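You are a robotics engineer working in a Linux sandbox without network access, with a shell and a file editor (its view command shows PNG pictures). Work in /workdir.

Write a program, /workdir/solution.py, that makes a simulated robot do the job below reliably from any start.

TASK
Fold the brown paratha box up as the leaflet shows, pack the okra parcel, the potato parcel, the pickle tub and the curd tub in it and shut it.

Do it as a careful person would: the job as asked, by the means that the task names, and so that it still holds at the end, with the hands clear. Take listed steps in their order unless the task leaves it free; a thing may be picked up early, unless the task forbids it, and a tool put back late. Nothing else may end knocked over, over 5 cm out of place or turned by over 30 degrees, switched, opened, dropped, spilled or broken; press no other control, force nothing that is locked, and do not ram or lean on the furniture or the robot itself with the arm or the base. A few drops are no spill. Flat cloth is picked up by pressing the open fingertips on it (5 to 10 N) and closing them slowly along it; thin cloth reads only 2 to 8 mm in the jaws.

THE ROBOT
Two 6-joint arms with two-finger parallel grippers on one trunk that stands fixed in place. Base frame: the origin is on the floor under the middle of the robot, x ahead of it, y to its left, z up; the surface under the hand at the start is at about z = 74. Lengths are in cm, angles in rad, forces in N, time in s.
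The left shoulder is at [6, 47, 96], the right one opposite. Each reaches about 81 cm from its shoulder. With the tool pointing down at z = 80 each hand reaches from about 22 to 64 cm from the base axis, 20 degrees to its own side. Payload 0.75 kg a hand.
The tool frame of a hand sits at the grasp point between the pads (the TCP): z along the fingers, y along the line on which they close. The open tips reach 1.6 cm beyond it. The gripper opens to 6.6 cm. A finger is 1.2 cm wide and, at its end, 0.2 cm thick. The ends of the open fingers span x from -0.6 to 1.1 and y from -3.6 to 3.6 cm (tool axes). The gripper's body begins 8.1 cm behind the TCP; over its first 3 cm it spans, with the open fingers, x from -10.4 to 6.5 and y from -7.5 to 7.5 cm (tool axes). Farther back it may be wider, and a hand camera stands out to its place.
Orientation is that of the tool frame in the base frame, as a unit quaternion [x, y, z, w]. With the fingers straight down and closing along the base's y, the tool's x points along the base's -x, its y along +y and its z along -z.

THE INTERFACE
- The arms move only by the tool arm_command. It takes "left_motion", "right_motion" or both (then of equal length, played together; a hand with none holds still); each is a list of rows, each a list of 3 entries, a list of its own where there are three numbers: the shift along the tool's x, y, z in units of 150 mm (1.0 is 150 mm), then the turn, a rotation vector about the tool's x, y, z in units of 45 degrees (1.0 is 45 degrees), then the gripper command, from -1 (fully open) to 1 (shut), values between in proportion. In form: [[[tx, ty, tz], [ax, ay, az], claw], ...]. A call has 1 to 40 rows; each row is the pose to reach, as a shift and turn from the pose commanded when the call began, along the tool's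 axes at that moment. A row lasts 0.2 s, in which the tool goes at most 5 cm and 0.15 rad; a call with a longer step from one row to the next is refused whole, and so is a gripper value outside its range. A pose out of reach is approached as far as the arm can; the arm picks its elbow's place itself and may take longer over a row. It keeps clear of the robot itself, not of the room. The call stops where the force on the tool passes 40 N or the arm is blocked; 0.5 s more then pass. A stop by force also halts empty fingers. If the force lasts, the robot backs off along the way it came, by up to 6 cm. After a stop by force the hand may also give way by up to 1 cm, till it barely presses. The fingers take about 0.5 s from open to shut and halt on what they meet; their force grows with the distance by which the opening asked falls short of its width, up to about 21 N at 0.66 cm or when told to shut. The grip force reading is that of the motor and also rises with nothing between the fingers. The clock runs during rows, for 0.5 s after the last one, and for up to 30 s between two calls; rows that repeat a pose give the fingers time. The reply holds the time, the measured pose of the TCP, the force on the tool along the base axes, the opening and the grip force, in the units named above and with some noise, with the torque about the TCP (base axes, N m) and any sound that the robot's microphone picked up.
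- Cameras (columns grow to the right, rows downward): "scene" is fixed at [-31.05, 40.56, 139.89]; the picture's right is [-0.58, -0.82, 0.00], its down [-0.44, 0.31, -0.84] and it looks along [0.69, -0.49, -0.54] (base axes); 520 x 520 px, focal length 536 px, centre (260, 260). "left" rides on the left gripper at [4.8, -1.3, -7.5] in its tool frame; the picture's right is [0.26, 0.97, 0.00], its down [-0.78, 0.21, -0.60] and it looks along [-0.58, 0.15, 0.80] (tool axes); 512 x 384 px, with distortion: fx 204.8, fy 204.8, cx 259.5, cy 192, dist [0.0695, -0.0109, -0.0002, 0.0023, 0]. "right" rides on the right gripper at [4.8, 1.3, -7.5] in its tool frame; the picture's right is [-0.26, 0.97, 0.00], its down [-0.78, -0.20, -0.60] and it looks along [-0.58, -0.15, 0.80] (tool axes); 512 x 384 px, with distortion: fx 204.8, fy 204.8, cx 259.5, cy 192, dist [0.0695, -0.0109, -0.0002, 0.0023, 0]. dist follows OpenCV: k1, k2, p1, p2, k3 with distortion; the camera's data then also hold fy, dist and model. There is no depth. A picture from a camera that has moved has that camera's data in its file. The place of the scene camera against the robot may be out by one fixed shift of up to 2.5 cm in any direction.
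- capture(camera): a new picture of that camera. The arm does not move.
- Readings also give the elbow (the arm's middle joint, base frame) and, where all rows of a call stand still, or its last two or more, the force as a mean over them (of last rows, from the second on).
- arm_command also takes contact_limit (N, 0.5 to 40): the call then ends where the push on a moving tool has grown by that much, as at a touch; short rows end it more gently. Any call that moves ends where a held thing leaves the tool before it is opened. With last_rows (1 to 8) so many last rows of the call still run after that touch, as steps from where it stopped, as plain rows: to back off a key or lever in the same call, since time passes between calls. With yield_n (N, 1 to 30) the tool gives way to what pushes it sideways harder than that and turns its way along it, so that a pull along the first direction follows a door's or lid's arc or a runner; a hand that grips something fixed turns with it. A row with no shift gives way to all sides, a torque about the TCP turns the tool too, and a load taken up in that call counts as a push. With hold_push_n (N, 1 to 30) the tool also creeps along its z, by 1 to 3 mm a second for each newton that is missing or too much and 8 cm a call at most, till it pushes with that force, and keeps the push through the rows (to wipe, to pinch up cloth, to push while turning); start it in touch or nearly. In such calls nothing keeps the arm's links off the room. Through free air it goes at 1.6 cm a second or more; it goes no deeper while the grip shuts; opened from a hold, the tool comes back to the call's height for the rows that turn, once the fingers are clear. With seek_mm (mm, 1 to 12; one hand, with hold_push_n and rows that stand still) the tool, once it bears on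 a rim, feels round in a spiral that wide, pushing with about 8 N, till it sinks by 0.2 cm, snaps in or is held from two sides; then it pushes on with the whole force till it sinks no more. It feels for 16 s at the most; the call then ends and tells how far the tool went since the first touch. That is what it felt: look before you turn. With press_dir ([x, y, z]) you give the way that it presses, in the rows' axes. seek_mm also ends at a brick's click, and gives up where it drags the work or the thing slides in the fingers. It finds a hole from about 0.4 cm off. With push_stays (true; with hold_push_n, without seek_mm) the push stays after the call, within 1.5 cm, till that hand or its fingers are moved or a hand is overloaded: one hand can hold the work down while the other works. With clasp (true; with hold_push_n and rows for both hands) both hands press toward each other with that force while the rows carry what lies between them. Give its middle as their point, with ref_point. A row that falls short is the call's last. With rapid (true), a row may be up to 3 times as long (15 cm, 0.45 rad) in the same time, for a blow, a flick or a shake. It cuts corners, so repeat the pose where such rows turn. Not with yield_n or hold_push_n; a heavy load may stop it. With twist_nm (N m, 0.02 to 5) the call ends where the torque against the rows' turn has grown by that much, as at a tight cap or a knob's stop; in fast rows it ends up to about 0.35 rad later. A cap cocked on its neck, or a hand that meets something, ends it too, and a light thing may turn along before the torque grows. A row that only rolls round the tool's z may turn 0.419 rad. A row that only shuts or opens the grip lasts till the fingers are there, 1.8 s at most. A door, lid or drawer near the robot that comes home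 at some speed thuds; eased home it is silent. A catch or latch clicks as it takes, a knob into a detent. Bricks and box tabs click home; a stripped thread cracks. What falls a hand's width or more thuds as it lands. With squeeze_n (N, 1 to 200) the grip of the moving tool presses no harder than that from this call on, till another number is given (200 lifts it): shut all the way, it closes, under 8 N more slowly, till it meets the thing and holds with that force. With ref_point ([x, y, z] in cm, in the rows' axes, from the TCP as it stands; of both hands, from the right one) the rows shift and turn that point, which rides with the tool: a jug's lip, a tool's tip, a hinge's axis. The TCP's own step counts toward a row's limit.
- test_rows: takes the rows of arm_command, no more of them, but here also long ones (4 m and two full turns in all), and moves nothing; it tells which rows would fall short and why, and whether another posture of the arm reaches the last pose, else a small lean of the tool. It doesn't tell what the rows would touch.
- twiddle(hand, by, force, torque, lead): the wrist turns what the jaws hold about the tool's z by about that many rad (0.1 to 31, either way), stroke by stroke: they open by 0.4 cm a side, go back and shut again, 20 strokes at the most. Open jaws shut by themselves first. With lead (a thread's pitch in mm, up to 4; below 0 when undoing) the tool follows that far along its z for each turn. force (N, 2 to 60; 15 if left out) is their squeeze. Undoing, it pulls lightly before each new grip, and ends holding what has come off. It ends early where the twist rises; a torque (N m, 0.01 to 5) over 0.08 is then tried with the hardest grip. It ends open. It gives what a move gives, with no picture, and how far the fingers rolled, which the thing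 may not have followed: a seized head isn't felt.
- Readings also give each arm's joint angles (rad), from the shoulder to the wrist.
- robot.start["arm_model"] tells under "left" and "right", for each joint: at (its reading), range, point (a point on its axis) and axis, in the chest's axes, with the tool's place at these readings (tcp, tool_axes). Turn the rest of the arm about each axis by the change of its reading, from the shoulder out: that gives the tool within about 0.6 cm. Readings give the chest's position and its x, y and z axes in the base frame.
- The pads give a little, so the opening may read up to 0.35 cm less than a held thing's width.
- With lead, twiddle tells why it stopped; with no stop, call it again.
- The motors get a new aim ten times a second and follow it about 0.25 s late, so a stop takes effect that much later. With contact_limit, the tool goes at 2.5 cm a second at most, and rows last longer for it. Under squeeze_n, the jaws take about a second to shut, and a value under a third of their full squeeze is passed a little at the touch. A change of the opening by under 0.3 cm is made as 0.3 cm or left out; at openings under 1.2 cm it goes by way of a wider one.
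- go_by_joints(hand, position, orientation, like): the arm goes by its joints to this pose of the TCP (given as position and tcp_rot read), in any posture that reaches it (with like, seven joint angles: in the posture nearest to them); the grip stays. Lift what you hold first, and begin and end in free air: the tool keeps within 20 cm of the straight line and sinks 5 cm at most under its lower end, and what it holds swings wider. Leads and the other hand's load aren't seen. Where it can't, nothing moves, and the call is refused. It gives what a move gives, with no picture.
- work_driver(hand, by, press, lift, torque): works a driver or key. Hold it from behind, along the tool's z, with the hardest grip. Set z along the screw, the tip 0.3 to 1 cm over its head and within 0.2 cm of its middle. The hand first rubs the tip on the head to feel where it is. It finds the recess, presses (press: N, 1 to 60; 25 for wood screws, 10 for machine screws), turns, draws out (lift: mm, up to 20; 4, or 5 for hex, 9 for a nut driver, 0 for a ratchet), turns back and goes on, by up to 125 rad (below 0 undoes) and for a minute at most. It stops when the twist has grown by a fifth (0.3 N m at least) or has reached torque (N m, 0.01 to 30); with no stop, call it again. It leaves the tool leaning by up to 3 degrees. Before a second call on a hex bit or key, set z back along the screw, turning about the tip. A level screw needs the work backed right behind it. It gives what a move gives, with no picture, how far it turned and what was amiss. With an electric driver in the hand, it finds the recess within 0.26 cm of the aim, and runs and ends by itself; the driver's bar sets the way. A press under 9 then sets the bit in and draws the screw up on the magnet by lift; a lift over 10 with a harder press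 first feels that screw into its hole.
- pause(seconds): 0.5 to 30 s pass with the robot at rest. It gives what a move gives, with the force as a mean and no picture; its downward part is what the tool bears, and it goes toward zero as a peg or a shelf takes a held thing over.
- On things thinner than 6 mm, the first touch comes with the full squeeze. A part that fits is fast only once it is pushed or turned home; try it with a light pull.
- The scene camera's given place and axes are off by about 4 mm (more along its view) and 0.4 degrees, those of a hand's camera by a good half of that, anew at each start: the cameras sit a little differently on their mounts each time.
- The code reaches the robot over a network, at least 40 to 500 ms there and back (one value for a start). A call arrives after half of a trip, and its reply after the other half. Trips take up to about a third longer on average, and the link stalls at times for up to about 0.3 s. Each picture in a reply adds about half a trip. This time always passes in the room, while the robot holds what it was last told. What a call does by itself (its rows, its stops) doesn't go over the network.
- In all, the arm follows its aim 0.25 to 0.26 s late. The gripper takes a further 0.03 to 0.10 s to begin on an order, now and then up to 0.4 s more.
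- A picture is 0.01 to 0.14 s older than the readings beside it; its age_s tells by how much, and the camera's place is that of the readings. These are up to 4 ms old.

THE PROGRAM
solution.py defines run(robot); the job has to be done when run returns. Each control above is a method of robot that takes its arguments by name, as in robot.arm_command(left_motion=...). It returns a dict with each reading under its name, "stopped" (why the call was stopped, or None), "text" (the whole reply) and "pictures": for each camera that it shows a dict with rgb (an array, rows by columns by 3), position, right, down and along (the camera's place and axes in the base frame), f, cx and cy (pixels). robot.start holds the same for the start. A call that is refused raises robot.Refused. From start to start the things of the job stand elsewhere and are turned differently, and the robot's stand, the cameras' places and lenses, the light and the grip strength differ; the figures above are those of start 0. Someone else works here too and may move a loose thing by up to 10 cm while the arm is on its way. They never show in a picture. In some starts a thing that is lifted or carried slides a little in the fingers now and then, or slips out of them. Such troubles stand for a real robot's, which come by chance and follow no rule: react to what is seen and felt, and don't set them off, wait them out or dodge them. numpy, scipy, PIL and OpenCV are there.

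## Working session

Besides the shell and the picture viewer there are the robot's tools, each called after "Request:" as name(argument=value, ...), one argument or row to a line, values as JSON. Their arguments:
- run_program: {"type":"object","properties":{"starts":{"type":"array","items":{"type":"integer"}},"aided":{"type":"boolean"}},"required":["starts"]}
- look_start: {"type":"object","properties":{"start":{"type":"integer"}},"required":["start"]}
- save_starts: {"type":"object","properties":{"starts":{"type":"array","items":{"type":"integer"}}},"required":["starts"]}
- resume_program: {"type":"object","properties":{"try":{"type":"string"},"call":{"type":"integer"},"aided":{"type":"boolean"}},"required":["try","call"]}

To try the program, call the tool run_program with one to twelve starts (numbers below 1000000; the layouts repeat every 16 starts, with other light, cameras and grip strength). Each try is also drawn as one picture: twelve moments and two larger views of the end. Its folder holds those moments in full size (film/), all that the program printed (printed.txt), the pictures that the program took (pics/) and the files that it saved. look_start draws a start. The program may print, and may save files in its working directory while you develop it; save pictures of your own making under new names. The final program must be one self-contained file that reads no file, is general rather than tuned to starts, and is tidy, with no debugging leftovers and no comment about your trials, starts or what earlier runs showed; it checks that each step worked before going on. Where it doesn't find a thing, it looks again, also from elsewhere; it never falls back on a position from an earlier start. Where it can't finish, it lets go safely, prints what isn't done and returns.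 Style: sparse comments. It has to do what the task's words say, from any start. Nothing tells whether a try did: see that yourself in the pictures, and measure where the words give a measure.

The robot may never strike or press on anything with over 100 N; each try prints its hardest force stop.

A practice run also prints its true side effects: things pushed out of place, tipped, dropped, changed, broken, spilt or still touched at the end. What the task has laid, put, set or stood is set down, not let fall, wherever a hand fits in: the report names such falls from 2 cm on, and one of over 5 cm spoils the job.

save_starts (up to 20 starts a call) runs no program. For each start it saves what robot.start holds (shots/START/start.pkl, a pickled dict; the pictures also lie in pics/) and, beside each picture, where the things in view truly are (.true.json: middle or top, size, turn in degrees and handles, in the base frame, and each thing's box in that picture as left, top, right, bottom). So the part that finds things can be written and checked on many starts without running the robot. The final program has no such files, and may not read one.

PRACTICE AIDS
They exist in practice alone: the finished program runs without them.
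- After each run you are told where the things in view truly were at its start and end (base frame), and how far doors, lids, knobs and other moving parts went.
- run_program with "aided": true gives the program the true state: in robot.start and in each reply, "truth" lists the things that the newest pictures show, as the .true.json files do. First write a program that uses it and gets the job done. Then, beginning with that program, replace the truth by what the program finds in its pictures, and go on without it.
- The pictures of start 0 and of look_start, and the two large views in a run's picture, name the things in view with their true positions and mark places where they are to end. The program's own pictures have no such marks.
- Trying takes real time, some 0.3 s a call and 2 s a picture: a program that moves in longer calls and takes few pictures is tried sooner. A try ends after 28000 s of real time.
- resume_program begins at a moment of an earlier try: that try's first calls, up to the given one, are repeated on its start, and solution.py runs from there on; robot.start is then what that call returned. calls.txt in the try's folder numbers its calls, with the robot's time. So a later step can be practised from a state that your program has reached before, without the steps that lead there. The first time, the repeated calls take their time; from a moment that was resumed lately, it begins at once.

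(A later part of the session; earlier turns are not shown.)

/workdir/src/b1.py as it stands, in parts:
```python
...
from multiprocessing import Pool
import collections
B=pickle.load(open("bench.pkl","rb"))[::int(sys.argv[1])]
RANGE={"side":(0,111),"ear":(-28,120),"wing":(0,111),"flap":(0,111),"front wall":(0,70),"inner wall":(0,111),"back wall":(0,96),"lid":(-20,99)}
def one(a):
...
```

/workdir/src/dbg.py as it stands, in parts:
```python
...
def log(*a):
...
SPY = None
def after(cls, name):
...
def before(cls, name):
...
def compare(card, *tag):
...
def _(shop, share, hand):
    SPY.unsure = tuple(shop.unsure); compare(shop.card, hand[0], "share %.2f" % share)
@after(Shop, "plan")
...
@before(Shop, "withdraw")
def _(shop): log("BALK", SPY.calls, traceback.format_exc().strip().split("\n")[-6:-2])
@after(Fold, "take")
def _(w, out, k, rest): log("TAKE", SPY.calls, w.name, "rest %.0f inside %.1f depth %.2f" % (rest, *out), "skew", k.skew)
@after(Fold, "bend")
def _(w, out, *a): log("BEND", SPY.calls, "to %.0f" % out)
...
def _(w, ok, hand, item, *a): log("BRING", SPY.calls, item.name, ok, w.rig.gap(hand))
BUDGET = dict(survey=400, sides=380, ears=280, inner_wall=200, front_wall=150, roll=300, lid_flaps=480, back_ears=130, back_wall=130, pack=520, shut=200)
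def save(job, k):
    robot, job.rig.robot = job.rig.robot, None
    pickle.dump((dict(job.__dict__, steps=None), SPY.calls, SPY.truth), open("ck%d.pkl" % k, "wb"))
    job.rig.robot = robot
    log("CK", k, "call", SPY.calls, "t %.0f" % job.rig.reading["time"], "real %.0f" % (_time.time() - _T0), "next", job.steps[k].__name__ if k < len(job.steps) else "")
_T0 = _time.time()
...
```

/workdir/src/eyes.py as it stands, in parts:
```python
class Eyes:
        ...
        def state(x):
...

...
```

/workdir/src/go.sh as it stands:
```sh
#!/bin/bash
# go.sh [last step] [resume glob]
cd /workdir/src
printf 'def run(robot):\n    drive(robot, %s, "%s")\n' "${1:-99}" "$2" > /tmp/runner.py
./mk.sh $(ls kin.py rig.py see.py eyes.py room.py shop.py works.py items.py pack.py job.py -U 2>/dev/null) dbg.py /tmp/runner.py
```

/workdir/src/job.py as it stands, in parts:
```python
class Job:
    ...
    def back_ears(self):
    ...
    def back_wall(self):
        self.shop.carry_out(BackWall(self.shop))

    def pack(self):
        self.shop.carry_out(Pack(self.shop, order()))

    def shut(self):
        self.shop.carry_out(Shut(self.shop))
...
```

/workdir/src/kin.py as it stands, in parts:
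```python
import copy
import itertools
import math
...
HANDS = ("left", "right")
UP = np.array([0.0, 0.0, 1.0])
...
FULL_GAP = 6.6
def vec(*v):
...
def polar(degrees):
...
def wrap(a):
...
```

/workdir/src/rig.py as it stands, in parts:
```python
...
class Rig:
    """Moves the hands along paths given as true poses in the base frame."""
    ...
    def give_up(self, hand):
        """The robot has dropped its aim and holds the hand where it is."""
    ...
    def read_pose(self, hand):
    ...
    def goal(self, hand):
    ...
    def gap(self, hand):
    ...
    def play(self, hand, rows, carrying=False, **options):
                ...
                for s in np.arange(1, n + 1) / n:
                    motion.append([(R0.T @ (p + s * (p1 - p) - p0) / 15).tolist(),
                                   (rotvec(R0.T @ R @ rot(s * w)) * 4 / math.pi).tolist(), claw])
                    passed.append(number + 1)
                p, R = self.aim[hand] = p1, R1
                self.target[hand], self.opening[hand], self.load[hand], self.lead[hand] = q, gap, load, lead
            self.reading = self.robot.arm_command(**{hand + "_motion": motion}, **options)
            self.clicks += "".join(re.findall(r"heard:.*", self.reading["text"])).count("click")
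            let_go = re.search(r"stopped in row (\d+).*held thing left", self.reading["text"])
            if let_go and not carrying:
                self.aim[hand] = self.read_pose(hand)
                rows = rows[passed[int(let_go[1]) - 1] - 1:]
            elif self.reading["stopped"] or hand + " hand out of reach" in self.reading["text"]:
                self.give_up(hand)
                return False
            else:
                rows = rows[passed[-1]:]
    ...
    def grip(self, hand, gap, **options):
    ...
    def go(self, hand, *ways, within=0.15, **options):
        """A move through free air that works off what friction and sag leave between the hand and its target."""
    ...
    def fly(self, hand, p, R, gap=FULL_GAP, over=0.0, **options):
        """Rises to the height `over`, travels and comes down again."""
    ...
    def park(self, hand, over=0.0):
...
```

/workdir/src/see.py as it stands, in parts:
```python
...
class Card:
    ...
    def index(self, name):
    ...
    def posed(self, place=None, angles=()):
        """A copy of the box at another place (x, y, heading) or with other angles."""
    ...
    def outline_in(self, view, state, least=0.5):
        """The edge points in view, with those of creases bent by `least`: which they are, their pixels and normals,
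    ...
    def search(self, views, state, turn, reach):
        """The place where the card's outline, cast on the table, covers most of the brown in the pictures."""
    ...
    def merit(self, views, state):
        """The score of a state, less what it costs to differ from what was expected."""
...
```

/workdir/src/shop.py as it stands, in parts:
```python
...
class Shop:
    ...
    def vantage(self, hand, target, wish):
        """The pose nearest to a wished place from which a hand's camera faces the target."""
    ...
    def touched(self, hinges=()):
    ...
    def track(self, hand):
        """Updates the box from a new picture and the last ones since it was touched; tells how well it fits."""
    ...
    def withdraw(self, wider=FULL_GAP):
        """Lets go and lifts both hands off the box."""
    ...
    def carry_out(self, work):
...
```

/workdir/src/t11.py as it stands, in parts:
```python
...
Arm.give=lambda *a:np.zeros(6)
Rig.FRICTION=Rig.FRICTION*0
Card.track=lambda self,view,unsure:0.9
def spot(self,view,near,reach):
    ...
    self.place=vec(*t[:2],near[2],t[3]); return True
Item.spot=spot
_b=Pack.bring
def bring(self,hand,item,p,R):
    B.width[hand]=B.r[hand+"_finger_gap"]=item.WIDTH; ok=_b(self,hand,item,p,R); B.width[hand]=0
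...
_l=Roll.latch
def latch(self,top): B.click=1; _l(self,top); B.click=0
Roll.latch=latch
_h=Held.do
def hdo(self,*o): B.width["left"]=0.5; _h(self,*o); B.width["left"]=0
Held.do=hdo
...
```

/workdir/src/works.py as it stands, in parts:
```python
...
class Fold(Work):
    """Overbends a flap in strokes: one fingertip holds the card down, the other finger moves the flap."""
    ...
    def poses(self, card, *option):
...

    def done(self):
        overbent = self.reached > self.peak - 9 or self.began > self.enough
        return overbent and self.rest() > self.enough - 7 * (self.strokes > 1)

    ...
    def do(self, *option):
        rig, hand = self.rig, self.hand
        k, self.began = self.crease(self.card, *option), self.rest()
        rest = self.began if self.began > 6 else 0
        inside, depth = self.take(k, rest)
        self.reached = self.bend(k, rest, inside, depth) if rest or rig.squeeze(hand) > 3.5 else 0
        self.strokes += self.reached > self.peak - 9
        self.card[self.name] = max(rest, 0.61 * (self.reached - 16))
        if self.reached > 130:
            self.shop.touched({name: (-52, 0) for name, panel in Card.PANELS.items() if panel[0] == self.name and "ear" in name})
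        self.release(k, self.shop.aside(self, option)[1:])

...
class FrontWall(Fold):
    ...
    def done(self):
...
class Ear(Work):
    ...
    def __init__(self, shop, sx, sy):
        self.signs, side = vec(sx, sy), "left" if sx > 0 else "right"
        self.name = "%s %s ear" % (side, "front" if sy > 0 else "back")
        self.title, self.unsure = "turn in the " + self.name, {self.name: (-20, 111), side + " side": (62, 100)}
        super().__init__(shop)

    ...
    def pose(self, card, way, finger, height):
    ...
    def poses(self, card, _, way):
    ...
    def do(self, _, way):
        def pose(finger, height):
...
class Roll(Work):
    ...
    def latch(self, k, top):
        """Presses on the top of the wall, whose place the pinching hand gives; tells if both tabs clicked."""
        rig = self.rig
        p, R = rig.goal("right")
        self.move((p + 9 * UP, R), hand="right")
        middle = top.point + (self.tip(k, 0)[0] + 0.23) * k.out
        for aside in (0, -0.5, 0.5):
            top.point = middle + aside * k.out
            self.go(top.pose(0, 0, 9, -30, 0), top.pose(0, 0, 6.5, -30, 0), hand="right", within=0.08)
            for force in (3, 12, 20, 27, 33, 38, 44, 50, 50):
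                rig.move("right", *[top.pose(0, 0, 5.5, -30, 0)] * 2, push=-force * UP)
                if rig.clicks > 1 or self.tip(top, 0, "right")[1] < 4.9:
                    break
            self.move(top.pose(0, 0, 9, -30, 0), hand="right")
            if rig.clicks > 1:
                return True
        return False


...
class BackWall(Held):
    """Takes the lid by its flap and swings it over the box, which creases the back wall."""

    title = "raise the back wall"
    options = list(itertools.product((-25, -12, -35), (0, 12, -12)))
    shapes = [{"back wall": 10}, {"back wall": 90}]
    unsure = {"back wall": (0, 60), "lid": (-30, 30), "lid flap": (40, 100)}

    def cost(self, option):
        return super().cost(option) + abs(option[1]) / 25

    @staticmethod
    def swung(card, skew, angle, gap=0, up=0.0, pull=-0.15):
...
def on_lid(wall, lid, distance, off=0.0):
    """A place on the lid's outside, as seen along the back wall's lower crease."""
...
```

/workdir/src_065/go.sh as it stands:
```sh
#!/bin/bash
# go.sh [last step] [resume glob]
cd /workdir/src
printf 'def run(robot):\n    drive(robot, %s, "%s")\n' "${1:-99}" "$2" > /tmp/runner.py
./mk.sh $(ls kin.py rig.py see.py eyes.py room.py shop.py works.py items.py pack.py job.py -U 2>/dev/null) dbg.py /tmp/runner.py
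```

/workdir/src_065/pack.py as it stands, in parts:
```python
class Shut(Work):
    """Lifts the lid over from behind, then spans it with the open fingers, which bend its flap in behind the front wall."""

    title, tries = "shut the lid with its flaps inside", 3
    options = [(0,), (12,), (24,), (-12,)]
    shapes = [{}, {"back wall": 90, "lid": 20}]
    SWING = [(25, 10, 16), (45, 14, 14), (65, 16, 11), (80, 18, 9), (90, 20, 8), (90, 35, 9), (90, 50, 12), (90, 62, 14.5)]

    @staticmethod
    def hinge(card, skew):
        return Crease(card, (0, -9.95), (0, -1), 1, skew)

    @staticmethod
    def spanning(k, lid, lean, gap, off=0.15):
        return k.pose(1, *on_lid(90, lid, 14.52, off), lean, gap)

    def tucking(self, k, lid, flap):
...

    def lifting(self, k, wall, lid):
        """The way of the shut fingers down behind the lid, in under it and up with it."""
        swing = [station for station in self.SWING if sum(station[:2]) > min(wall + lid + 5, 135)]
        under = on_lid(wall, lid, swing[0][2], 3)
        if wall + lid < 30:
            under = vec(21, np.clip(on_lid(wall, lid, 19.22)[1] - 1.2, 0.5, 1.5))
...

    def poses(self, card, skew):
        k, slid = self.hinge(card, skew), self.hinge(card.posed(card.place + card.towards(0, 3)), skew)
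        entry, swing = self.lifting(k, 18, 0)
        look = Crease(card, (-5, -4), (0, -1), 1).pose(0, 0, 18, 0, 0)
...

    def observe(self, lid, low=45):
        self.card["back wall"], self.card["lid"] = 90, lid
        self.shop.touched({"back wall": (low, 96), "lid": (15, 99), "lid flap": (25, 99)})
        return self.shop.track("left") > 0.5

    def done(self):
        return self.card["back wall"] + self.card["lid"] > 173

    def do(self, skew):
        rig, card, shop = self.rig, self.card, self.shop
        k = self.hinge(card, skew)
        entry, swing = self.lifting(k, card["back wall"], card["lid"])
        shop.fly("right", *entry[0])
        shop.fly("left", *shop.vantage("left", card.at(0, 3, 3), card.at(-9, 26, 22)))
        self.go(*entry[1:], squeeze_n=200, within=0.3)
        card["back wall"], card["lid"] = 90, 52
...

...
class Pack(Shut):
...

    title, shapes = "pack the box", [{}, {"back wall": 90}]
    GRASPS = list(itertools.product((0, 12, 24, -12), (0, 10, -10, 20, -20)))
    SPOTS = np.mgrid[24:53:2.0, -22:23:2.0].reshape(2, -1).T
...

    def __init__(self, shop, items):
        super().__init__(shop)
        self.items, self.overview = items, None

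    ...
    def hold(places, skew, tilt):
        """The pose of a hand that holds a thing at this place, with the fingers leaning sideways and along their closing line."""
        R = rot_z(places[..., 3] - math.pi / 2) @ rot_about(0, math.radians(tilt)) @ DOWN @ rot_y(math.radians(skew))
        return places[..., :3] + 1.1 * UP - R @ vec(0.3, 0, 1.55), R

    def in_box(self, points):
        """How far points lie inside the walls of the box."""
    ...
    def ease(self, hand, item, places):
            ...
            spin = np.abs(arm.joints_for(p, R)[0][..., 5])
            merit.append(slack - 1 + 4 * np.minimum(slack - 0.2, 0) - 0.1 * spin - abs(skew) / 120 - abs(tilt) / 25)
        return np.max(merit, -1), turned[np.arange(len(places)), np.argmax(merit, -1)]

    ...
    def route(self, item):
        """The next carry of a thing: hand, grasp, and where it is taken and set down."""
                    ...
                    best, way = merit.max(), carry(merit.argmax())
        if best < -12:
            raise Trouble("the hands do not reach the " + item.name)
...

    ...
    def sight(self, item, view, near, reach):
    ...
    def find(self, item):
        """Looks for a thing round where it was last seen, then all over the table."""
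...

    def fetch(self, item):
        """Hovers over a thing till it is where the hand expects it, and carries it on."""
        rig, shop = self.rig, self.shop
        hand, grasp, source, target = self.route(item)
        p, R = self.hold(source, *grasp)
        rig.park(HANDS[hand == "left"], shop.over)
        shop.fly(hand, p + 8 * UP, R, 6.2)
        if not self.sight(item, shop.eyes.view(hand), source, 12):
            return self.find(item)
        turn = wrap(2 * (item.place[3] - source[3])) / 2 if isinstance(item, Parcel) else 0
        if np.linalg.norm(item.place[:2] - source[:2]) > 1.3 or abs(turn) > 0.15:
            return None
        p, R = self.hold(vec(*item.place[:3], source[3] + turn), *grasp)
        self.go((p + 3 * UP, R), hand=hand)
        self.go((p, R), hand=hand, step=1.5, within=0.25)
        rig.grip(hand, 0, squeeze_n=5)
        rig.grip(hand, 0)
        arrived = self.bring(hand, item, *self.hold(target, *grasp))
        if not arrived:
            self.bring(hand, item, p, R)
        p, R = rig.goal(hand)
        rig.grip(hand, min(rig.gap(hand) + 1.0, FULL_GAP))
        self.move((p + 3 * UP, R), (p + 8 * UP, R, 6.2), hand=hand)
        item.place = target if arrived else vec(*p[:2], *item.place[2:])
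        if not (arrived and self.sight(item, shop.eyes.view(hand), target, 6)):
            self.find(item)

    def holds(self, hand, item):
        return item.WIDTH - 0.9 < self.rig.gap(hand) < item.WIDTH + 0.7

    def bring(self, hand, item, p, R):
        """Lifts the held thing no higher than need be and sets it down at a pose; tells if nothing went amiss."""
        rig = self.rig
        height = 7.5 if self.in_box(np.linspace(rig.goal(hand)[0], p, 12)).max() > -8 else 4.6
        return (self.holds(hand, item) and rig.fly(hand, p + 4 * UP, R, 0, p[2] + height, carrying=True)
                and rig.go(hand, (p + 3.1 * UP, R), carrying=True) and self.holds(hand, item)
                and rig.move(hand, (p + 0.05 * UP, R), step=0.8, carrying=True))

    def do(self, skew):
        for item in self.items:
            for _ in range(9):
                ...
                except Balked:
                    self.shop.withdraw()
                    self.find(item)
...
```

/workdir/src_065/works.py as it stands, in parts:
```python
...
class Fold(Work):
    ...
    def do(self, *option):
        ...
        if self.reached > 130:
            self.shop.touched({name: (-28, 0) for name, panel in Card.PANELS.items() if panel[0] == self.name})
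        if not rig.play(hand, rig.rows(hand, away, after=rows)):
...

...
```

```bash
cd /workdir/src; cat > ed.py <<'EOF'
def sub(f, a, b, n=1):
    s=open(f).read(); assert s.count(a)>=1, (f,a); assert n==0 or s.count(a)==n, (f,a,s.count(a)); open(f,"w").write(s.replace(a,b))
def between(f,a,b,new):
    s=open(f).read(); i=s.index(a); j=s.index(b,i) if b else len(s); open(f,"w").write(s[:i]+new+s[j:])
EOF
python3 - <<'EOF'
from ed import *
sub("works.py",' if panel[0] == self.name and "ear" in name})',' if panel[0] == self.name})')
sub("works.py","{self.name: (-20, 111), side","{self.name: (-52, 111), side")
sub("works.py",'''    title = "raise the back wall"
''','''    title, tries = "raise the back wall", 2
''')
between("rig.py",'''            let_go = re.search(''','''        return True

    def move(''','''            stop = re.search(r"stopped in row (\\d+)(.*held thing left)?", self.reading["text"])
            if stop:
                rows = rows[passed[min(int(stop[1]), len(passed)) - 1] - 1:]
                self.opening[hand] = rows[0][1]
            if stop and stop[2] and not carrying:
                self.aim[hand] = self.read_pose(hand)
            elif self.reading["stopped"] or hand + " hand out of reach" in self.reading["text"]:
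                self.give_up(hand)
                return False
            else:
                rows = rows[passed[-1]:]
''')
sub("job.py","""        self.shop.carry_out(BackWall(self.shop))
""","""        try:
            self.shop.carry_out(BackWall(self.shop))
        except Trouble:
            self.back_ears()
            self.shop.carry_out(BackWall(self.shop))
""")
f="pack.py"
between(f,"    def lifting(self","    def poses(self, card, skew):\n        k, slid",'''    def lifting(self, k, wall, lid, flap):
        """The way of the shut fingers down behind the lid, in under it and up with it."""
        swing = [station for station in self.SWING if sum(station[:2]) > min(wall + lid + 5, 135)]
        under, end = on_lid(wall, lid, swing[0][2], 3), on_lid(wall, lid, 19.22)
        if wall + lid < 30:
            under = vec(21, np.clip(end[1] - 1.2, 0.5, 1.5))
        behind = max(under[0], end[0], end[0] + 4.5 * polar(wall + lid + flap)[0]) + 2.2
        entry = [k.pose(0, *place, -50, 0) for place in ((behind, max(16, under[1])), (behind, max(2.5, under[1])), under)]
        return entry, [k.pose(1, *on_lid(w, l, d, 0.15), -50 + 0.6 * max(0, w + l - 125), 0) for w, l, d in swing]

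''')
sub(f,"self.lifting(k, 18, 0)","self.lifting(k, 18, 0, 60)")
sub(f,'self.lifting(k, card["back wall"], card["lid"])','self.lifting(k, card["back wall"], card["lid"], card["lid flap"])')
between(f,"    def observe(self","    def done(self):",'''    def observe(self, lid, low=45):
        """Has the left hand look at the lid from two places in front of the box."""
        card, shop = self.card, self.shop
        card["back wall"], card["lid"] = 90, lid
        shop.touched({"back wall": (low, 96), "lid": (15, 99), "lid flap": (25, 99)})
        for place in self.LOOKOUTS:
            shop.fly("left", *shop.vantage("left", card.at(0, 3, 3), card.at(*place)))
            share = shop.track("left")
        return share > 0.5

''')
sub(f,'''        shop.fly("left", *shop.vantage("left", card.at(0, 3, 3), card.at(-9, 26, 22)))
        self.go(*entry''','''        self.go(*entry''')
sub(f,"(90, 50, 12), (90, 62, 14.5)]\n","(90, 50, 12), (90, 62, 14.5)]\n    LOOKOUTS = (7, 25, 19), (-10, 24, 22)\n")
sub(f,"(0, 10, -10, 20, -20)))","(0, 10, -10, 17, -17)))")
sub(f,"self.items, self.overview = items, None","self.items, self.overview, self.misses = items, None, collections.Counter()")
sub("kin.py","import copy\n","import collections\nimport copy\n")
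sub(f,"places[..., :3] + 1.1 * UP - R","places[..., :3] + (1.1 + 0.012 * abs(tilt)) * UP - R")
sub(f,"""            merit.append(slack - 1 + 4 * np.minimum(slack - 0.2, 0) - 0.1 * spin - abs(skew) / 120 - abs(tilt) / 25)
""","""            cost = 0.1 * spin + abs(skew) / 120 + 0.75 * (tilt / 10) ** 2 + 0.25 * self.misses[item, hand, (skew, tilt)]
            merit.append(slack - 1 + 4 * np.minimum(slack - 0.2, 0) - cost)
""")
sub(f,"if best < -12:","if best < -25:")
between(f,"    def fetch(self, item):","    def do(self, skew):\n        for item",'''    def fetch(self, item):
        """Hovers over a thing till it is where the hand expects it, and carries it on."""
        rig, shop = self.rig, self.shop
        hand, grasp, source, target = self.route(item)
        (p, R), gap = self.hold(source, *grasp), 6.2 - 0.035 * abs(grasp[1])
        rig.park(HANDS[hand == "left"], shop.over)
        shop.fly(hand, p + 8 * UP, R, gap)
        seen = self.sight(item, shop.eyes.view(hand), source, 12)
        turn = wrap(2 * (item.place[3] - source[3])) / 2 if isinstance(item, Parcel) else 0
        if seen and (np.linalg.norm(item.place[:2] - source[:2]) > 1.3 or abs(turn) > 0.15):
            return
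        self.misses[item, hand, grasp] += 1
        if not seen:
            return self.find(item)
        p, R = self.hold(vec(*item.place[:3], source[3] + turn), *grasp)
        self.go((p + 3 * UP, R), hand=hand)
        self.move((p, R), hand=hand, step=1.0)
        if rig.pose(hand)[0][2] > p[2] + 0.45:
            raise Balked
        rig.grip(hand, 0, squeeze_n=5)
        rig.grip(hand, 0)
        arrived = self.bring(hand, item, *self.hold(target, *grasp))
        if not arrived:
            self.bring(hand, item, p, R)
        p, R = rig.goal(hand)
        rig.grip(hand, min(rig.gap(hand) + 1.0, FULL_GAP))
        self.move((p + 3 * UP, R), (p + 8 * UP, R, gap), hand=hand)
        item.place = target if arrived else vec(*p[:2], *item.place[2:])
        view = shop.eyes.view(hand)
        self.recheck(view)
        if not (arrived and self.sight(item, view, target, 6)):
            self.find(item)

    def recheck(self, view):
        """Follows the box if a picture plainly shows it elsewhere."""
        card = self.card.posed()
        if len(card.outline_in(view, card.state)[0]) > 120 and card.track([view], {}) > 0.7:
            self.card.state[[0, 1, 5]] = card.place

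    def holds(self, hand, item):
        return item.WIDTH - 0.9 < self.rig.gap(hand) < item.WIDTH + 0.7

    def bring(self, hand, item, p, R):
        """Lifts the held thing no higher than need be and sets it down at a pose; tells if nothing went amiss."""
        rig = self.rig
        p0, R0 = rig.goal(hand)
        height = p[2] + (7.5 if self.in_box(np.linspace(p0, p, 12)).max() > -8 else 4.6)
        return (self.holds(hand, item) and rig.go(hand, (vec(*p0[:2], height), R0), within=0.3, carrying=True)
                and self.holds(hand, item) and rig.fly(hand, p + 4 * UP, R, 0, height, carrying=True)
                and rig.go(hand, (p + 3.1 * UP, R), carrying=True) and self.holds(hand, item)
                and rig.move(hand, (p + 0.05 * UP, R), step=0.8, carrying=True))

''')
sub(f,"self.shop.withdraw()","self.shop.withdraw(1.2)")
EOF
sed -n '/def do(self, skew):/,/def check/p' pack.py | head -30; sed -n '/def play/,/def move/p' rig.py
```

```text
    def do(self, skew):
        rig, card, shop = self.rig, self.card, self.shop
        k = self.hinge(card, skew)
        entry, swing = self.lifting(k, card["back wall"], card["lid"], card["lid flap"])
        shop.fly("right", *entry[0])
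        self.go(*entry[1:], squeeze_n=200, within=0.3)
        card["back wall"], card["lid"] = 90, 52
        self.move(*swing, step=1.5)
        self.move(*(self.spanning(k, 62, -34, gap) for gap in (0, 3, FULL_GAP)))
        card.state[:2] += card.towards(0, 2)[:2]
        if not self.observe(52, 84):
            raise Balked
        k = self.hinge(card, skew)
        self.go(*(self.spanning(k, lid, lean, FULL_GAP) for lid, lean in ((62, -34), (66, -10), (70, 5))), step=0.8)
        for stations in (((70, 75), (70, 90), (70, 105), (70, 113)), ((75, 113), (80, 113)), ((81, 100),)):
            self.move(*(self.tucking(k, *station) for station in stations), step=0.3)
        self.move(*(self.spanning(k, *station) for station in ((82, 12, 5.6), (82, -8, 5.6), (85, -5, 3), (90, 0, 3))), step=0.6)
        self.move(*[self.spanning(k, 90, 0, 3)] * 2, push=-8 * UP)
        card["lid flap"] = 86
        self.move(self.spanning(k, 90, 0, 3, 2), step=1)
        self.move(self.spanning(k, 90, 0, 3, 14))

    def check(self, option):
    def do(self, skew):
        for item in self.items:
            for _ in range(9):
                if item.place is None:
                    self.find(item)
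                if self.packed(item):
                    break
    def play(self, hand, rows, carrying=False, **options):
        """Sends rows, led a little to make up for the joints' friction; tells if they all ran."""
        arm = self.arms[hand]
        while rows:
            (p0, R0), motion, passed = self.aim[hand], [], []
            p, R = p0, R0
            for number, (q, gap, load) in enumerate(rows):
                weight, friction = arm.droop(q)
                lead = np.clip(self.lead[hand] + 6 * (q - self.target[hand]), -friction, friction)
                p1, R1 = arm.forward(q + weight + load + lead + self.sag[hand])
                w = rotvec(R.T @ R1)
                n = 1 + int(max(np.linalg.norm(p1 - p) / 4.9, np.linalg.norm(w) / 0.145))
                if len(motion) + n > 40:
                    break
                claw = 1.0 if gap <= 0 else float(np.clip((3.3 - gap) / 3.39, -1, 1))
                for s in np.arange(1, n + 1) / n:
                    motion.append([(R0.T @ (p + s * (p1 - p) - p0) / 15).tolist(),
                                   (rotvec(R0.T @ R @ rot(s * w)) * 4 / math.pi).tolist(), claw])
                    passed.append(number + 1)
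                p, R = self.aim[hand] = p1, R1
                self.target[hand], self.opening[hand], self.load[hand], self.lead[hand] = q, gap, load, lead
            self.reading = self.robot.arm_command(**{hand + "_motion": motion}, **options)
            self.clicks += "".join(re.findall(r"heard:.*", self.reading["text"])).count("click")
            stop = re.search(r"stopped in row (\d+)(.*held thing left)?", self.reading["text"])
            if stop:
                rows = rows[passed[min(int(stop[1]), len(passed)) - 1] - 1:]
                self.opening[hand] = rows[0][1]
            if stop and stop[2] and not carrying:
                self.aim[hand] = self.read_pose(hand)
            elif self.reading["stopped"] or hand + " hand out of reach" in self.reading["text"]:
                self.give_up(hand)
                return False
            else:
                rows = rows[passed[-1]:]
        return True

    def move(self, hand, *ways, step=3.5, turn=0.09, push=None, at=(0.4, 0, 1.55), **options):
```

```bash
cd /workdir/src; python3 - <<'EOF'
from ed import *
sub("pack.py","""        if len(card.outline_in(view, card.state)[0]) > 120 and card.track([view], {}) > 0.7:
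            self.card.state[[0, 1, 5]] = card.place
""","""        seen = len(card.outline_in(view, card.state)[0]) > 120 and card.track([view], {}) > 0.7
        if seen and np.abs((card.place - self.card.place) * (1, 1, 12)).max() > 1:
            self.card.state[[0, 1, 5]] = card.place
""")
sub("dbg.py","""    robot, job.rig.robot = job.rig.robot, None
""","""    robot, job.rig.robot = job.rig.robot, None
    views, job.shop.views = job.shop.views, []
""")
sub("dbg.py","    job.rig.robot = robot\n","    job.rig.robot, job.shop.views = robot, views\n")
sub("dbg.py","def _(shop): log(\"BALK\"","def _(shop, *a): log(\"BALK\"")
sub("dbg.py","""@after(Fold, "take")
def _(w, out, k, rest): log("TAKE", SPY.calls, w.name, "rest %.0f inside %.1f depth %.2f" % (rest, *out), "skew", k.skew)
""","""import random
@before(Fold, "take")
def _(w, k, rest):
    if not rest: w.FIRST = random.choice((0.14, 0.07)), random.choice((6, 9, 13)), random.choice((0, 0.8))
    else: w.FIRST = Fold.FIRST
@after(Fold, "take")
def _(w, out, k, rest): log("TAKE", SPY.calls, w.name, "rest %.0f inside %.1f depth %.2f" % (rest, *out), "skew", k.skew, *(("first", *w.FIRST) if not rest else ()))
@after(Pack, "recheck")
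def _(w, *a): SPY.unsure = (); compare(w.card, "recheck share 0.00")
""")
sub("dbg.py","""compare(shop.card, hand[0], "share %.2f" % share)""","""compare(shop.card, hand[0] + str(len(shop.views)), "share %.2f" % share)""")
sub("dbg.py","BUDGET = dict(survey=400, sides=380, ears=280, inner_wall=200, front_wall=150, roll=300, lid_flaps=480, back_ears=130, back_wall=130, pack=520, shut=200)",
 "BUDGET = dict(survey=400, sides=420, ears=280, inner_wall=220, front_wall=170, roll=300, lid_flaps=520, back_ears=130, back_wall=250, pack=520, shut=220)")
sub("t11.py","Rig.FRICTION=Rig.FRICTION*0\n","Arm.droop=lambda *a:(np.zeros(6),np.zeros(6))\n")
sub("t11.py","B.width[\"left\"]=0.5; _h(self,*o); B.width[\"left\"]=0","_h(self,*o)")
sub("t11.py","def latch(self,top): B.click=1; _l(self,top); B.click=0","def latch(self,*a):\n    B.click=1; r=_l(self,*a); B.click=0; return r")
sub("t11.py","Item.spot=spot\n","Item.spot=spot\nPack.recheck=lambda *a:None\n")
EOF
time python3 t11.py 0,2,4,13 2>&1 | cut -c1-200
```

```text
0 [ 30.64 -18.85 -36.57]
    fold the right side (20, 5) slack 0.4 room -7.7 -> [ 40. -30.   0.] (0, 0, 1) 1.3s
    wall over and latch it (-33, 12) slack -2.6 room 5.1 -> [ 36. -16. -28.] (0, 0, 1) 1.4s
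    fold the left lid wing (20, 2) slack -1.1 room 4.2 -> [ 40.  -4. -20.] (0, 0, -1) 2.0s
    old the right lid wing (20, 2) slack -3.0 room -2.1 -> [39. -5.  0.] (0, 0, -1) 1.3s
    raise the back wall (-25, 0) slack -3.3 room 4.0 -> [ 35. -12.  16.] (0, -5, 1) 1.0s
    pack the box (0,) slack 1.1 room 4.5 -> [ 35. -26.  20.] (0, 0, 1) 0.9s
      route okra parcel left (0, 0) [43.9 25.2 74.4 56. ] [28.  0. 74.  0.] 0.2s
      route okra parcel right (0, 0) [ 28.     0.    74.   180.01] [ 36.99 -31.45  74.2  110.06] 0.0s
      route potato parcel left (0, 0) [40.2 19.5 74.4 58. ] [28.  0. 74.  0.] 0.2s
      route potato parcel right (0, 0) [ 28.     0.    74.   180.01] [ 34.98 -25.95  74.2  110.06] 0.0s
      route pickle tub left (0, 0) [54.4 18.8 74.4 57. ] [34. -2. 74. 30.] 0.3s
      route pickle tub right (0, 0) [ 34.    -2.    74.   150.01] [ 36.59 -19.56  74.2  170.07] 0.0s
      route curd tub left (0, 0) [50.5 12.7 74.4 57. ] [34. -2. 74. 30.] 0.3s
      route curd tub right (0, 0) [ 34.    -2.    74.   150.01] [ 29.64 -22.1   74.2  170.07] 0.0s
   sides 81/450/14 ears 48/345/8 inner_wall 34/208/7 front_wall 19/112/5 roll 44/188/5 lid_flaps 91/528/17 back_ears 16/132/4 back_wall 24/164/5 pack 105/559/19 shut 19/180/5
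2 [ 35.12 -37.     3.26]
    fold the left side (20, 2) slack 1.6 room -0.5 0.1s
    fold the left side (20, 2) slack 1.6 room -0.5 0.1s
    fold the left side (20, 2) slack 1.6 room -0.5 0.1s
    fold the right side (0, -5) slack -2.2 room -0.5 -> [ 40. -30.  -4.] (0, 0, 1) 0.9s
    wall over and latch it (-33, 12) slack -2.3 room 4.1 -> [ 33. -20.   0.] (0, 0, 1) 1.1s
    fold the left lid wing (20, 2) slack -2.4 room 4.8 -> [ 40. -20. -16.] (0, 0, 1) 1.0s
    old the right lid wing (10, 2) slack -2.3 room -0.2 -> [ 39. -29.   8.] (0, 0, 1) 1.1s
    t the back ears square (-35, -12, 25) slack -12.1 room 4.1 -> [ 33. -18.  -4.] (0, 0, 1) 1.6s
    pack the box (0,) slack 2.0 room 3.0 -> [ 35. -26.  20.] (0, 0, 1) 0.8s
      route okra parcel right (12, 0) [ 44.2    1.4   74.4  279.02] [ 36.99 -31.45  74.2  110.06] 0.0s
      route potato parcel left (0, 0) [ 43.     8.1   74.4  101.01] [26. -6. 74. 60.] 0.1s
      route potato parcel right (0, 0) [26. -6. 74. 60.] [ 34.98 -25.95  74.2  110.06] 0.0s
      route pickle tub right (0, 0) [ 32.1   -1.    74.4  160.01] [ 36.59 -19.56  74.2  170.07] 0.0s
      route curd tub right (0, 0) [ 30.8    6.1   74.4  220.02] [ 29.64 -22.1   74.2  170.07] 0.0s
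   sides 81/458/14 ears 48/345/8 inner_wall 34/211/7 front_wall 19/112/5 roll 44/190/5 lid_flaps 91/515/17 back_ears 23/169/5 back_wall 16/115/3 pack 68/366/13 shut 19/180/5
4 [ 42.96 -26.1   -5.82]
    fold the right side (0, 5) slack -0.7 room 4.9 -> [ 46. -28.  -8.] (0, 0, 1) 1.8s
    wall over and latch it (-25, 12) slack -4.3 room 8.3 -> [ 38. -18. -24.] (0, 0, 1) 1.6s
    fold the left lid wing (10, 2) slack -1.9 room 3.5 -> [ 43. -14. -24.] (0, 0, 1) 1.9s
    fold the lid flap (0, 2) slack -0.3 room 1.9 -> [ 44. -14. -12.] (0, 0, 1) 2.2s
    old the right lid wing (-10, 2) slack -3.9 room 4.4 -> [ 49. -16.  -4.] (0, 0, -1) 2.0s
    t the back ears square (-35, -12, 25) slack -2.0 room 4.2 -> [ 44. -12. -20.] (0, 0, -1) 3.8s
    raise the back wall (-25, -12) slack -3.1 room 4.3 -> [ 36. -12.  16.] (0, 0, 1) 2.2s
    pack the box (0,) slack 0.9 room 5.5 -> [ 35. -26.  20.] (0, 0, 1) 1.5s
      route okra parcel left (0, 17) [ 63.8   14.5   74.4  328.02] [34.  4. 74.  0.] 0.2s
      route okra parcel right (0, 0) [ 34.     4.    74.   180.01] [ 36.99 -31.45  74.2  110.06] 0.0s
      route potato parcel left (0, 0) [ 58.    18.1   74.4  329.02] [34.  0. 74.  0.] 0.2s
      route potato parcel right (0, 0) [ 34.     0.    74.   180.01] [ 34.98 -25.95  74.2  110.06] 0.0s
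      route pickle tub left (24, 0) [ 57.6    3.9   74.4  209.02] [34.    4.   74.   90.01] 0.2s
      route pickle tub right (0, 0) [ 34.     4.    74.   150.01] [ 36.59 -19.56  74.2  170.07] 0.0s
      route curd tub left (-12, 0) [ 51.4    7.7   74.4  419.03] [34. -2. 74. 30.] 0.2s
      route curd tub right (0, 0) [ 34.    -2.    74.   150.01] [ 29.64 -22.1   74.2  170.07] 0.0s
   sides 81/451/14 ears 48/360/8 inner_wall 34/208/7 front_wall 19/112/5 roll 44/185/5 lid_flaps 98/546/18 back_ears 23/163/5 back_wall 24/168/5 pack 105/599/19 shut 19/177/5
13 [ 39.83 -15.18   9.98]
    fold the left side (0, 2) slack 1.9 room -1.6 0.1s
    fold the left side (0, 2) slack 2.0 room -1.6 0.1s
    fold the left side (0, 2) slack 2.0 room -1.6 0.1s
    fold the right side (0, -2) slack 2.0 room -1.6 -> [ 40. -20.   0.] (0, 0, 1) 1.7s
    wall over and latch it (-25, 12) slack -3.1 room 7.6 -> [ 37. -18. -28.] (0, 0, 1) 1.6s
    fold the left lid wing (20, 2) slack -0.1 room 5.4 -> [ 41. -11. -28.] (0, 0, 1) 2.2s
    fold the lid flap (10, 2) slack 2.0 room -2.2 -> [ 42. -11. -16.] (0, 0, 1) 2.3s
    old the right lid wing (20, 2) slack -0.3 room 1.8 -> [ 43. -11.  -4.] (0, 0, -1) 1.7s
    raise the back wall (-25, -12) slack -1.5 room 4.4 -> [ 36. -12.  20.] (0, -5, 1) 1.3s
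    pack the box (0,) slack 1.7 room 5.0 -> [ 35. -26.  20.] (0, 0, 1) 0.9s
      route okra parcel right (24, 0) [36.  13.5 74.4 -9. ] [ 36.99 -31.45  74.2  110.06] 0.0s
      route potato parcel left (0, 0) [42.7 12.6 74.4 -7. ] [28. -2. 74.  0.] 0.2s
      route potato parcel right (0, 0) [ 28.    -2.    74.   180.01] [ 34.98 -25.95  74.2  110.06] 0.0s
      route pickle tub left (0, 0) [37.4 25.7 74.4 52. ] [34. -2. 74. 30.] 0.2s
      route pickle tub right (0, 0) [ 34.    -2.    74.   150.01] [ 36.59 -19.56  74.2  170.07] 0.0s
      route curd tub left (0, 0) [44.6 24.8 74.4 52. ] [34. -2. 74. 30.] 0.2s
      route curd tub right (0, 0) [ 34.    -2.    74.   150.01] [ 29.64 -22.1   74.2  170.07] 0.0s
   sides 80/455/14 ears 48/359/8 inner_wall 34/212/7 front_wall 19/114/5 roll 44/190/5 lid_flaps 98/549/18 back_ears 16/133/4 back_wall 24/164/5 pack 94/511/17 shut 19/177/5
real	1m2.422s
user	0m58.249s
sys	0m4.115s
```

```bash
cd /workdir/src; cat > main.py <<'EOF'


def run(robot):
    job = Job(robot)
    for number, step in enumerate(job.steps):
        try:
            step()
        except (Trouble, Balked, robot.Refused) as trouble:
            print("Stopped:", str(trouble) or "a hand was held up on its way")
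            print("Not done:", ", ".join(step.__name__.replace("_", " ") for step in job.steps[number:]))
            if job.shop:
                job.shop.withdraw(1.2 if step == job.pack else FULL_GAP)
            return
    print("The box is folded, packed and shut.")
EOF
./go.sh
```

```text
(no output)
```

Request:
run_program(
  starts=[1,9,12,14,15,16,18,19,20,21,22,23],
  aided=true,
)

```text
start 1: the program ran to its end; ended at 1591 s after 1019 calls; force stops 0; side effects: none; picture: runs/068_start1/film.png
truly, at the start (base frame, cm): brown paratha box middle [32.5, -30.1, 74.1], turned -174.0 degrees; okra parcel middle [46.1, 9.1, 75.6], turned 133.0 degrees; brown paratha box inside top [32.5, -30.2, 74.2], turned -174.0 degrees; potato parcel middle [41.4, 14.1, 75.6], turned 135.0 degrees; pickle tub middle [37.4, 0.5, 75.8], turned 134.0 degrees; curd tub middle [32.4, 5.7, 75.8], turned 134.0 degrees; brown paratha box left side middle [44.7, -28.9, 74.1], turned to 0.0 degrees (shut 90.0, open 0.0); brown paratha box front wall middle [31.2, -17.6, 74.1], turned to -0.0 degrees (shut 90.0, open 0.0); brown paratha box left front ear middle [43.3, -16.3, 74.1], turned to -0.0 degrees (shut 90.0, open 0.0); brown paratha box wall top middle [30.9, -14.8, 74.1], turned to -0.0 degrees (shut 90.0, open 0.0); brown paratha box inner wall middle [30.6, -12.0, 74.1], turned to -0.0 degrees (shut 90.0, open 0.0); brown paratha box back wall middle [33.8, -42.6, 74.1], turned to -0.0 degrees (shut 90.0, open 0.0); brown paratha box right side middle [20.4, -31.4, 74.1], turned to 0.0 degrees (shut 90.0, open 0.0); brown paratha box left back ear middle [45.9, -41.3, 74.1], turned to 0.0 degrees (shut 90.0, open 0.0); order tray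 middle [40.3, 8.3, 74.6], turned 134.0 degrees; leaflet middle [65.2, -33.4, 87.3], turned -88.0 degrees
truly, at the end (base frame, cm): brown paratha box middle [38.4, -22.8, 74.1], turned 167.0 degrees; okra parcel middle [37.1, -28.5, 75.4], turned 78.0 degrees; brown paratha box inside top [38.3, -22.9, 74.2], turned 167.0 degrees; potato parcel middle [38.4, -22.9, 75.4], turned 77.0 degrees; pickle tub middle [43.2, -18.2, 75.6], turned 107.0 degrees; curd tub middle [36.1, -16.5, 75.6], turned 105.0 degrees; brown paratha box wall top middle [40.5, -13.3, 79.3], turned to 85.7 degrees (shut 90.0, open 0.0); brown paratha box inner wall middle [40.4, -13.5, 76.8], turned to 93.5 degrees (shut 90.0, open 0.0); brown paratha box front wall middle [40.5, -13.0, 76.7], turned to 89.5 degrees (shut 90.0, open 0.0); brown paratha box right side middle [28.9, -20.7, 76.7], turned to 89.0 degrees (shut 90.0, open 0.0); brown paratha box left side middle [47.7, -24.9, 76.7], turned to 90.2 degrees (shut 90.0, open 0.0); order tray middle [40.2, 9.3, 74.6], turned 131.0 degrees; brown paratha box right back ear middle [29.5, -30.7, 76.7], turned to 91.6 degrees (shut 90.0, open 0.0); brown paratha box left back ear middle [42.9, -33.6, 76.7], turned to 93.1 degrees (shut 90.0, open 0.0); brown paratha box back wall middle [35.6, -35.0, 74.1], turned to 0.0 degrees (shut 90.0, open 0.0); leaflet middle [65.2, -33.4, 87.3], turned -88.0 degrees
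truly, parts that move: brown paratha box left side turns from 90 (shut) to 0 (open) degrees: 0 at the start, 0 to 163.5 on the way, 90.2 at the end; brown paratha box front wall turns from 90 (shut) to 0 (open) degrees: -0 at the start, -2.3 to 90.5 on the way, 89.5 at the end; brown paratha box left front ear turns from 90 (shut) to 0 (open) degrees: -0 at the start, -77.9 to 125.3 on the way, 89.6 at the end; brown paratha box wall top turns from 90 (shut) to 0 (open) degrees: -0 at the start, -0.3 to 88.1 on the way, 85.7 at the end; brown paratha box inner wall turns from 90 (shut) to 0 (open) degrees: -0 at the start, -0.1 to 157.1 on the way, 93.5 at the end; brown paratha box back wall turns from 90 (shut) to 0 (open) degrees: -0 at the start, -1.3 to 1.4 on the way, 0 at the end; brown paratha box right side turns from 90 (shut) to 0 (open) degrees: 0 at the start, 0 to 154.8 on the way, 89 at the end; brown paratha box left back ear turns from 90 (shut) to 0 (open) degrees: 0 at the start, -79.8 to 172 on the way, 93.1 at the end

start 9: the program ran to its end; ended at 1468 s after 934 calls; force stops 1, the hardest at 43 N; side effects: none; picture: runs/068_start9/film.png
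truly, at the start (base frame, cm): brown paratha box middle [27.0, -28.3, 74.1], turned 167.0 degrees; okra parcel middle [51.3, 7.6, 75.6], turned 110.0 degrees; brown paratha box inside top [27.0, -28.4, 74.2], turned 167.0 degrees; potato parcel middle [48.8, 13.9, 75.6], turned 112.0 degrees; pickle tub middle [39.9, 2.9, 75.8], turned 111.0 degrees; curd tub middle [37.3, 9.6, 75.8], turned 111.0 degrees; order tray middle [45.6, 9.0, 74.6], turned 111.0 degrees; brown paratha box wall top middle [30.6, -13.3, 74.1], turned to -0.0 degrees (shut 90.0, open 0.0); brown paratha box front wall middle [29.9, -16.1, 74.1], turned to -0.0 degrees (shut 90.0, open 0.0); brown paratha box inner wall middle [31.2, -10.6, 74.1], turned to -0.0 degrees (shut 90.0, open 0.0); brown paratha box left front ear middle [41.8, -18.8, 74.1], turned to -0.0 degrees (shut 90.0, open 0.0); brown paratha box left side middle [38.9, -31.1, 74.1], turned to 0.0 degrees (shut 90.0, open 0.0); brown paratha box back wall middle [24.1, -40.5, 74.1], turned to -0.0 degrees (shut 90.0, open 0.0); brown paratha box left back ear middle [35.9, -43.3, 74.1], turned to 0.0 degrees (shut 90.0, open 0.0); leaflet middle [64.8, -31.6, 87.3], turned -88.0 degrees
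truly, at the end (base frame, cm): brown paratha box inside top [34.9, -25.6, 74.2], turned -160.0 degrees; brown paratha box right back ear middle [31.9, -37.0, 76.7], turned to 89.5 degrees (shut 90.0, open 0.0); brown paratha box back wall middle [38.4, -34.9, 76.7], turned to 87.7 degrees (shut 90.0, open 0.0); brown paratha box right lid wing middle [26.4, -28.9, 77.2], turned to 92.7 degrees (shut 90.0, open 0.0); brown paratha box right side middle [25.9, -28.9, 76.7], turned to 89.2 degrees (shut 90.0, open 0.0); brown paratha box lid middle [35.1, -26.0, 79.3], turned to 92.2 degrees (shut 90.0, open 0.0); brown paratha box left side middle [43.9, -22.2, 76.7], turned to 90.1 degrees (shut 90.0, open 0.0); brown paratha box wall top middle [31.5, -16.4, 79.3], turned to 86.6 degrees (shut 90.0, open 0.0); brown paratha box lid flap middle [31.7, -17.0, 77.1], turned to 87.6 degrees (shut 90.0, open 0.0); brown paratha box front wall middle [31.4, -16.2, 76.7], turned to 89.5 degrees (shut 90.0, open 0.0); order tray middle [45.6, 9.0, 74.6], turned 111.0 degrees; leaflet middle [64.8, -31.6, 87.3], turned -88.0 degrees
truly, parts that move: brown paratha box wall top turns from 90 (shut) to 0 (open) degrees: -0 at the start, -0.3 to 88.1 on the way, 86.6 at the end; brown paratha box front wall turns from 90 (shut) to 0 (open) degrees: -0 at the start, -1.1 to 90.5 on the way, 89.5 at the end; brown paratha box inner wall turns from 90 (shut) to 0 (open) degrees: -0 at the start, -0 to 153.1 on the way, 92.6 at the end; brown paratha box left front ear turns from 90 (shut) to 0 (open) degrees: -0 at the start, -81.9 to 127.8 on the way, 89.6 at the end; brown paratha box left side turns from 90 (shut) to 0 (open) degrees: 0 at the start, 0 to 166.9 on the way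, 90.1 at the end; brown paratha box back wall turns from 90 (shut) to 0 (open) degrees: -0 at the start, -0.9 to 87.7 on the way, 87.7 at the end; brown paratha box left back ear turns from 90 (shut) to 0 (open) degrees: 0 at the start, -82 to 172 on the way, 89.5 at the end; brown paratha box left lid wing turns from 90 (shut) to 0 (open) degrees: 0 at the start, 0 to 156.5 on the way, 89.3 at the end

start 12: the program ran to its end; ended at 528 s after 363 calls; force stops 0; side effects: none; picture: runs/068_start12/film.png
truly, at the start (base frame, cm): brown paratha box middle [27.9, -9.9, 74.1], turned 164.0 degrees; okra parcel middle [41.0, 19.6, 75.6], turned 84.0 degrees; brown paratha box inside top [27.9, -10.1, 74.2], turned 164.0 degrees; potato parcel middle [41.6, 26.4, 75.6], turned 86.0 degrees; pickle tub middle [28.7, 20.6, 75.8], turned 85.0 degrees; curd tub middle [29.4, 27.7, 75.8], turned 85.0 degrees; order tray middle [36.5, 23.4, 74.6], turned 85.0 degrees; brown paratha box front wall middle [31.3, 2.2, 74.1], turned to -0.0 degrees (shut 90.0, open 0.0); brown paratha box left front ear middle [43.1, -1.1, 74.1], turned to -0.0 degrees (shut 90.0, open 0.0); brown paratha box wall top middle [32.1, 4.9, 74.1], turned to -0.0 degrees (shut 90.0, open 0.0); brown paratha box left side middle [39.7, -13.3, 74.1], turned to 0.0 degrees (shut 90.0, open 0.0); brown paratha box inner wall middle [32.8, 7.6, 74.1], turned to -0.0 degrees (shut 90.0, open 0.0); brown paratha box right front ear middle [19.6, 5.5, 74.1], turned to -0.0 degrees (shut 90.0, open 0.0); brown paratha box right side middle [16.1, -6.6, 74.1], turned to -0.0 degrees (shut 90.0, open 0.0); brown paratha box back wall middle [24.5, -22.0, 74.1], turned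 to -0.0 degrees (shut 90.0, open 0.0); brown paratha box left back ear middle [36.2, -25.3, 74.1], turned to 0.0 degrees (shut 90.0, open 0.0)
truly, at the end (base frame, cm): brown paratha box middle [26.1, -8.8, 74.1], turned 164.0 degrees; okra parcel middle [41.0, 19.6, 75.6], turned 84.0 degrees; brown paratha box inside top [26.1, -8.9, 74.2], turned 164.0 degrees; potato parcel middle [41.6, 26.4, 75.6], turned 86.0 degrees; pickle tub middle [28.7, 20.6, 75.8], turned 85.0 degrees; curd tub middle [29.4, 27.7, 75.8], turned 85.0 degrees; brown paratha box back wall middle [22.8, -20.9, 74.1], turned to 0.0 degrees (shut 90.0, open 0.0); brown paratha box left back ear middle [34.2, -24.0, 75.3], turned to -0.2 degrees (shut 90.0, open 0.0); brown paratha box left side middle [37.6, -12.0, 75.3], turned to 27.5 degrees (shut 90.0, open 0.0); brown paratha box right side middle [14.4, -5.5, 74.1], turned to 0.1 degrees (shut 90.0, open 0.0); brown paratha box lid middle [19.5, -32.7, 74.1], turned to -0.0 degrees (shut 90.0, open 0.0); brown paratha box left lid wing middle [30.3, -36.1, 74.1], turned to 0.3 degrees (shut 90.0, open 0.0); brown paratha box front wall middle [29.5, 3.3, 74.1], turned to -0.0 degrees (shut 90.0, open 0.0); brown paratha box left front ear middle [41.0, 0.2, 75.2], turned to -1.2 degrees (shut 90.0, open 0.0); brown paratha box wall top middle [30.3, 6.0, 74.1], turned to -0.0 degrees (shut 90.0, open 0.0); brown paratha box right front ear middle [17.8, 6.6, 74.1], turned to 0.0 degrees (shut 90.0, open 0.0)
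truly, parts that move: brown paratha box front wall turns from 90 (shut) to 0 (open) degrees: -0 at the start, -0 to 0.1 on the way, -0 at the end; brown paratha box left front ear turns from 90 (shut) to 0 (open) degrees: -0 at the start, -5 to -0 on the way, -1.2 at the end; brown paratha box wall top turns from 90 (shut) to 0 (open) degrees: -0 at the start, -0 to -0 on the way, -0 at the end; brown paratha box left side turns from 90 (shut) to 0 (open) degrees: 0 at the start, 0 to 140.6 on the way, 27.5 at the end; brown paratha box inner wall turns from 90 (shut) to 0 (open) degrees: -0 at the start, -0 to -0 on the way, 0 at the end; brown paratha box right front ear turns from 90 (shut) to 0 (open) degrees: -0 at the start, -0 to 0.1 on the way, 0 at the end; brown paratha box right side turns from 90 (shut) to 0 (open) degrees: -0 at the start, -0 to 0.1 on the way, 0.1 at the end; brown paratha box back wall turns from 90 (shut) to 0 (open) degrees: -0 at the start, -0 to 0.1 on the way, 0 at the end

start 14: the program ran to its end; ended at 1788 s after 1111 calls; force stops 1, the hardest at 41 N; side effects: order box front is still touched; picture: runs/068_start14/film.png
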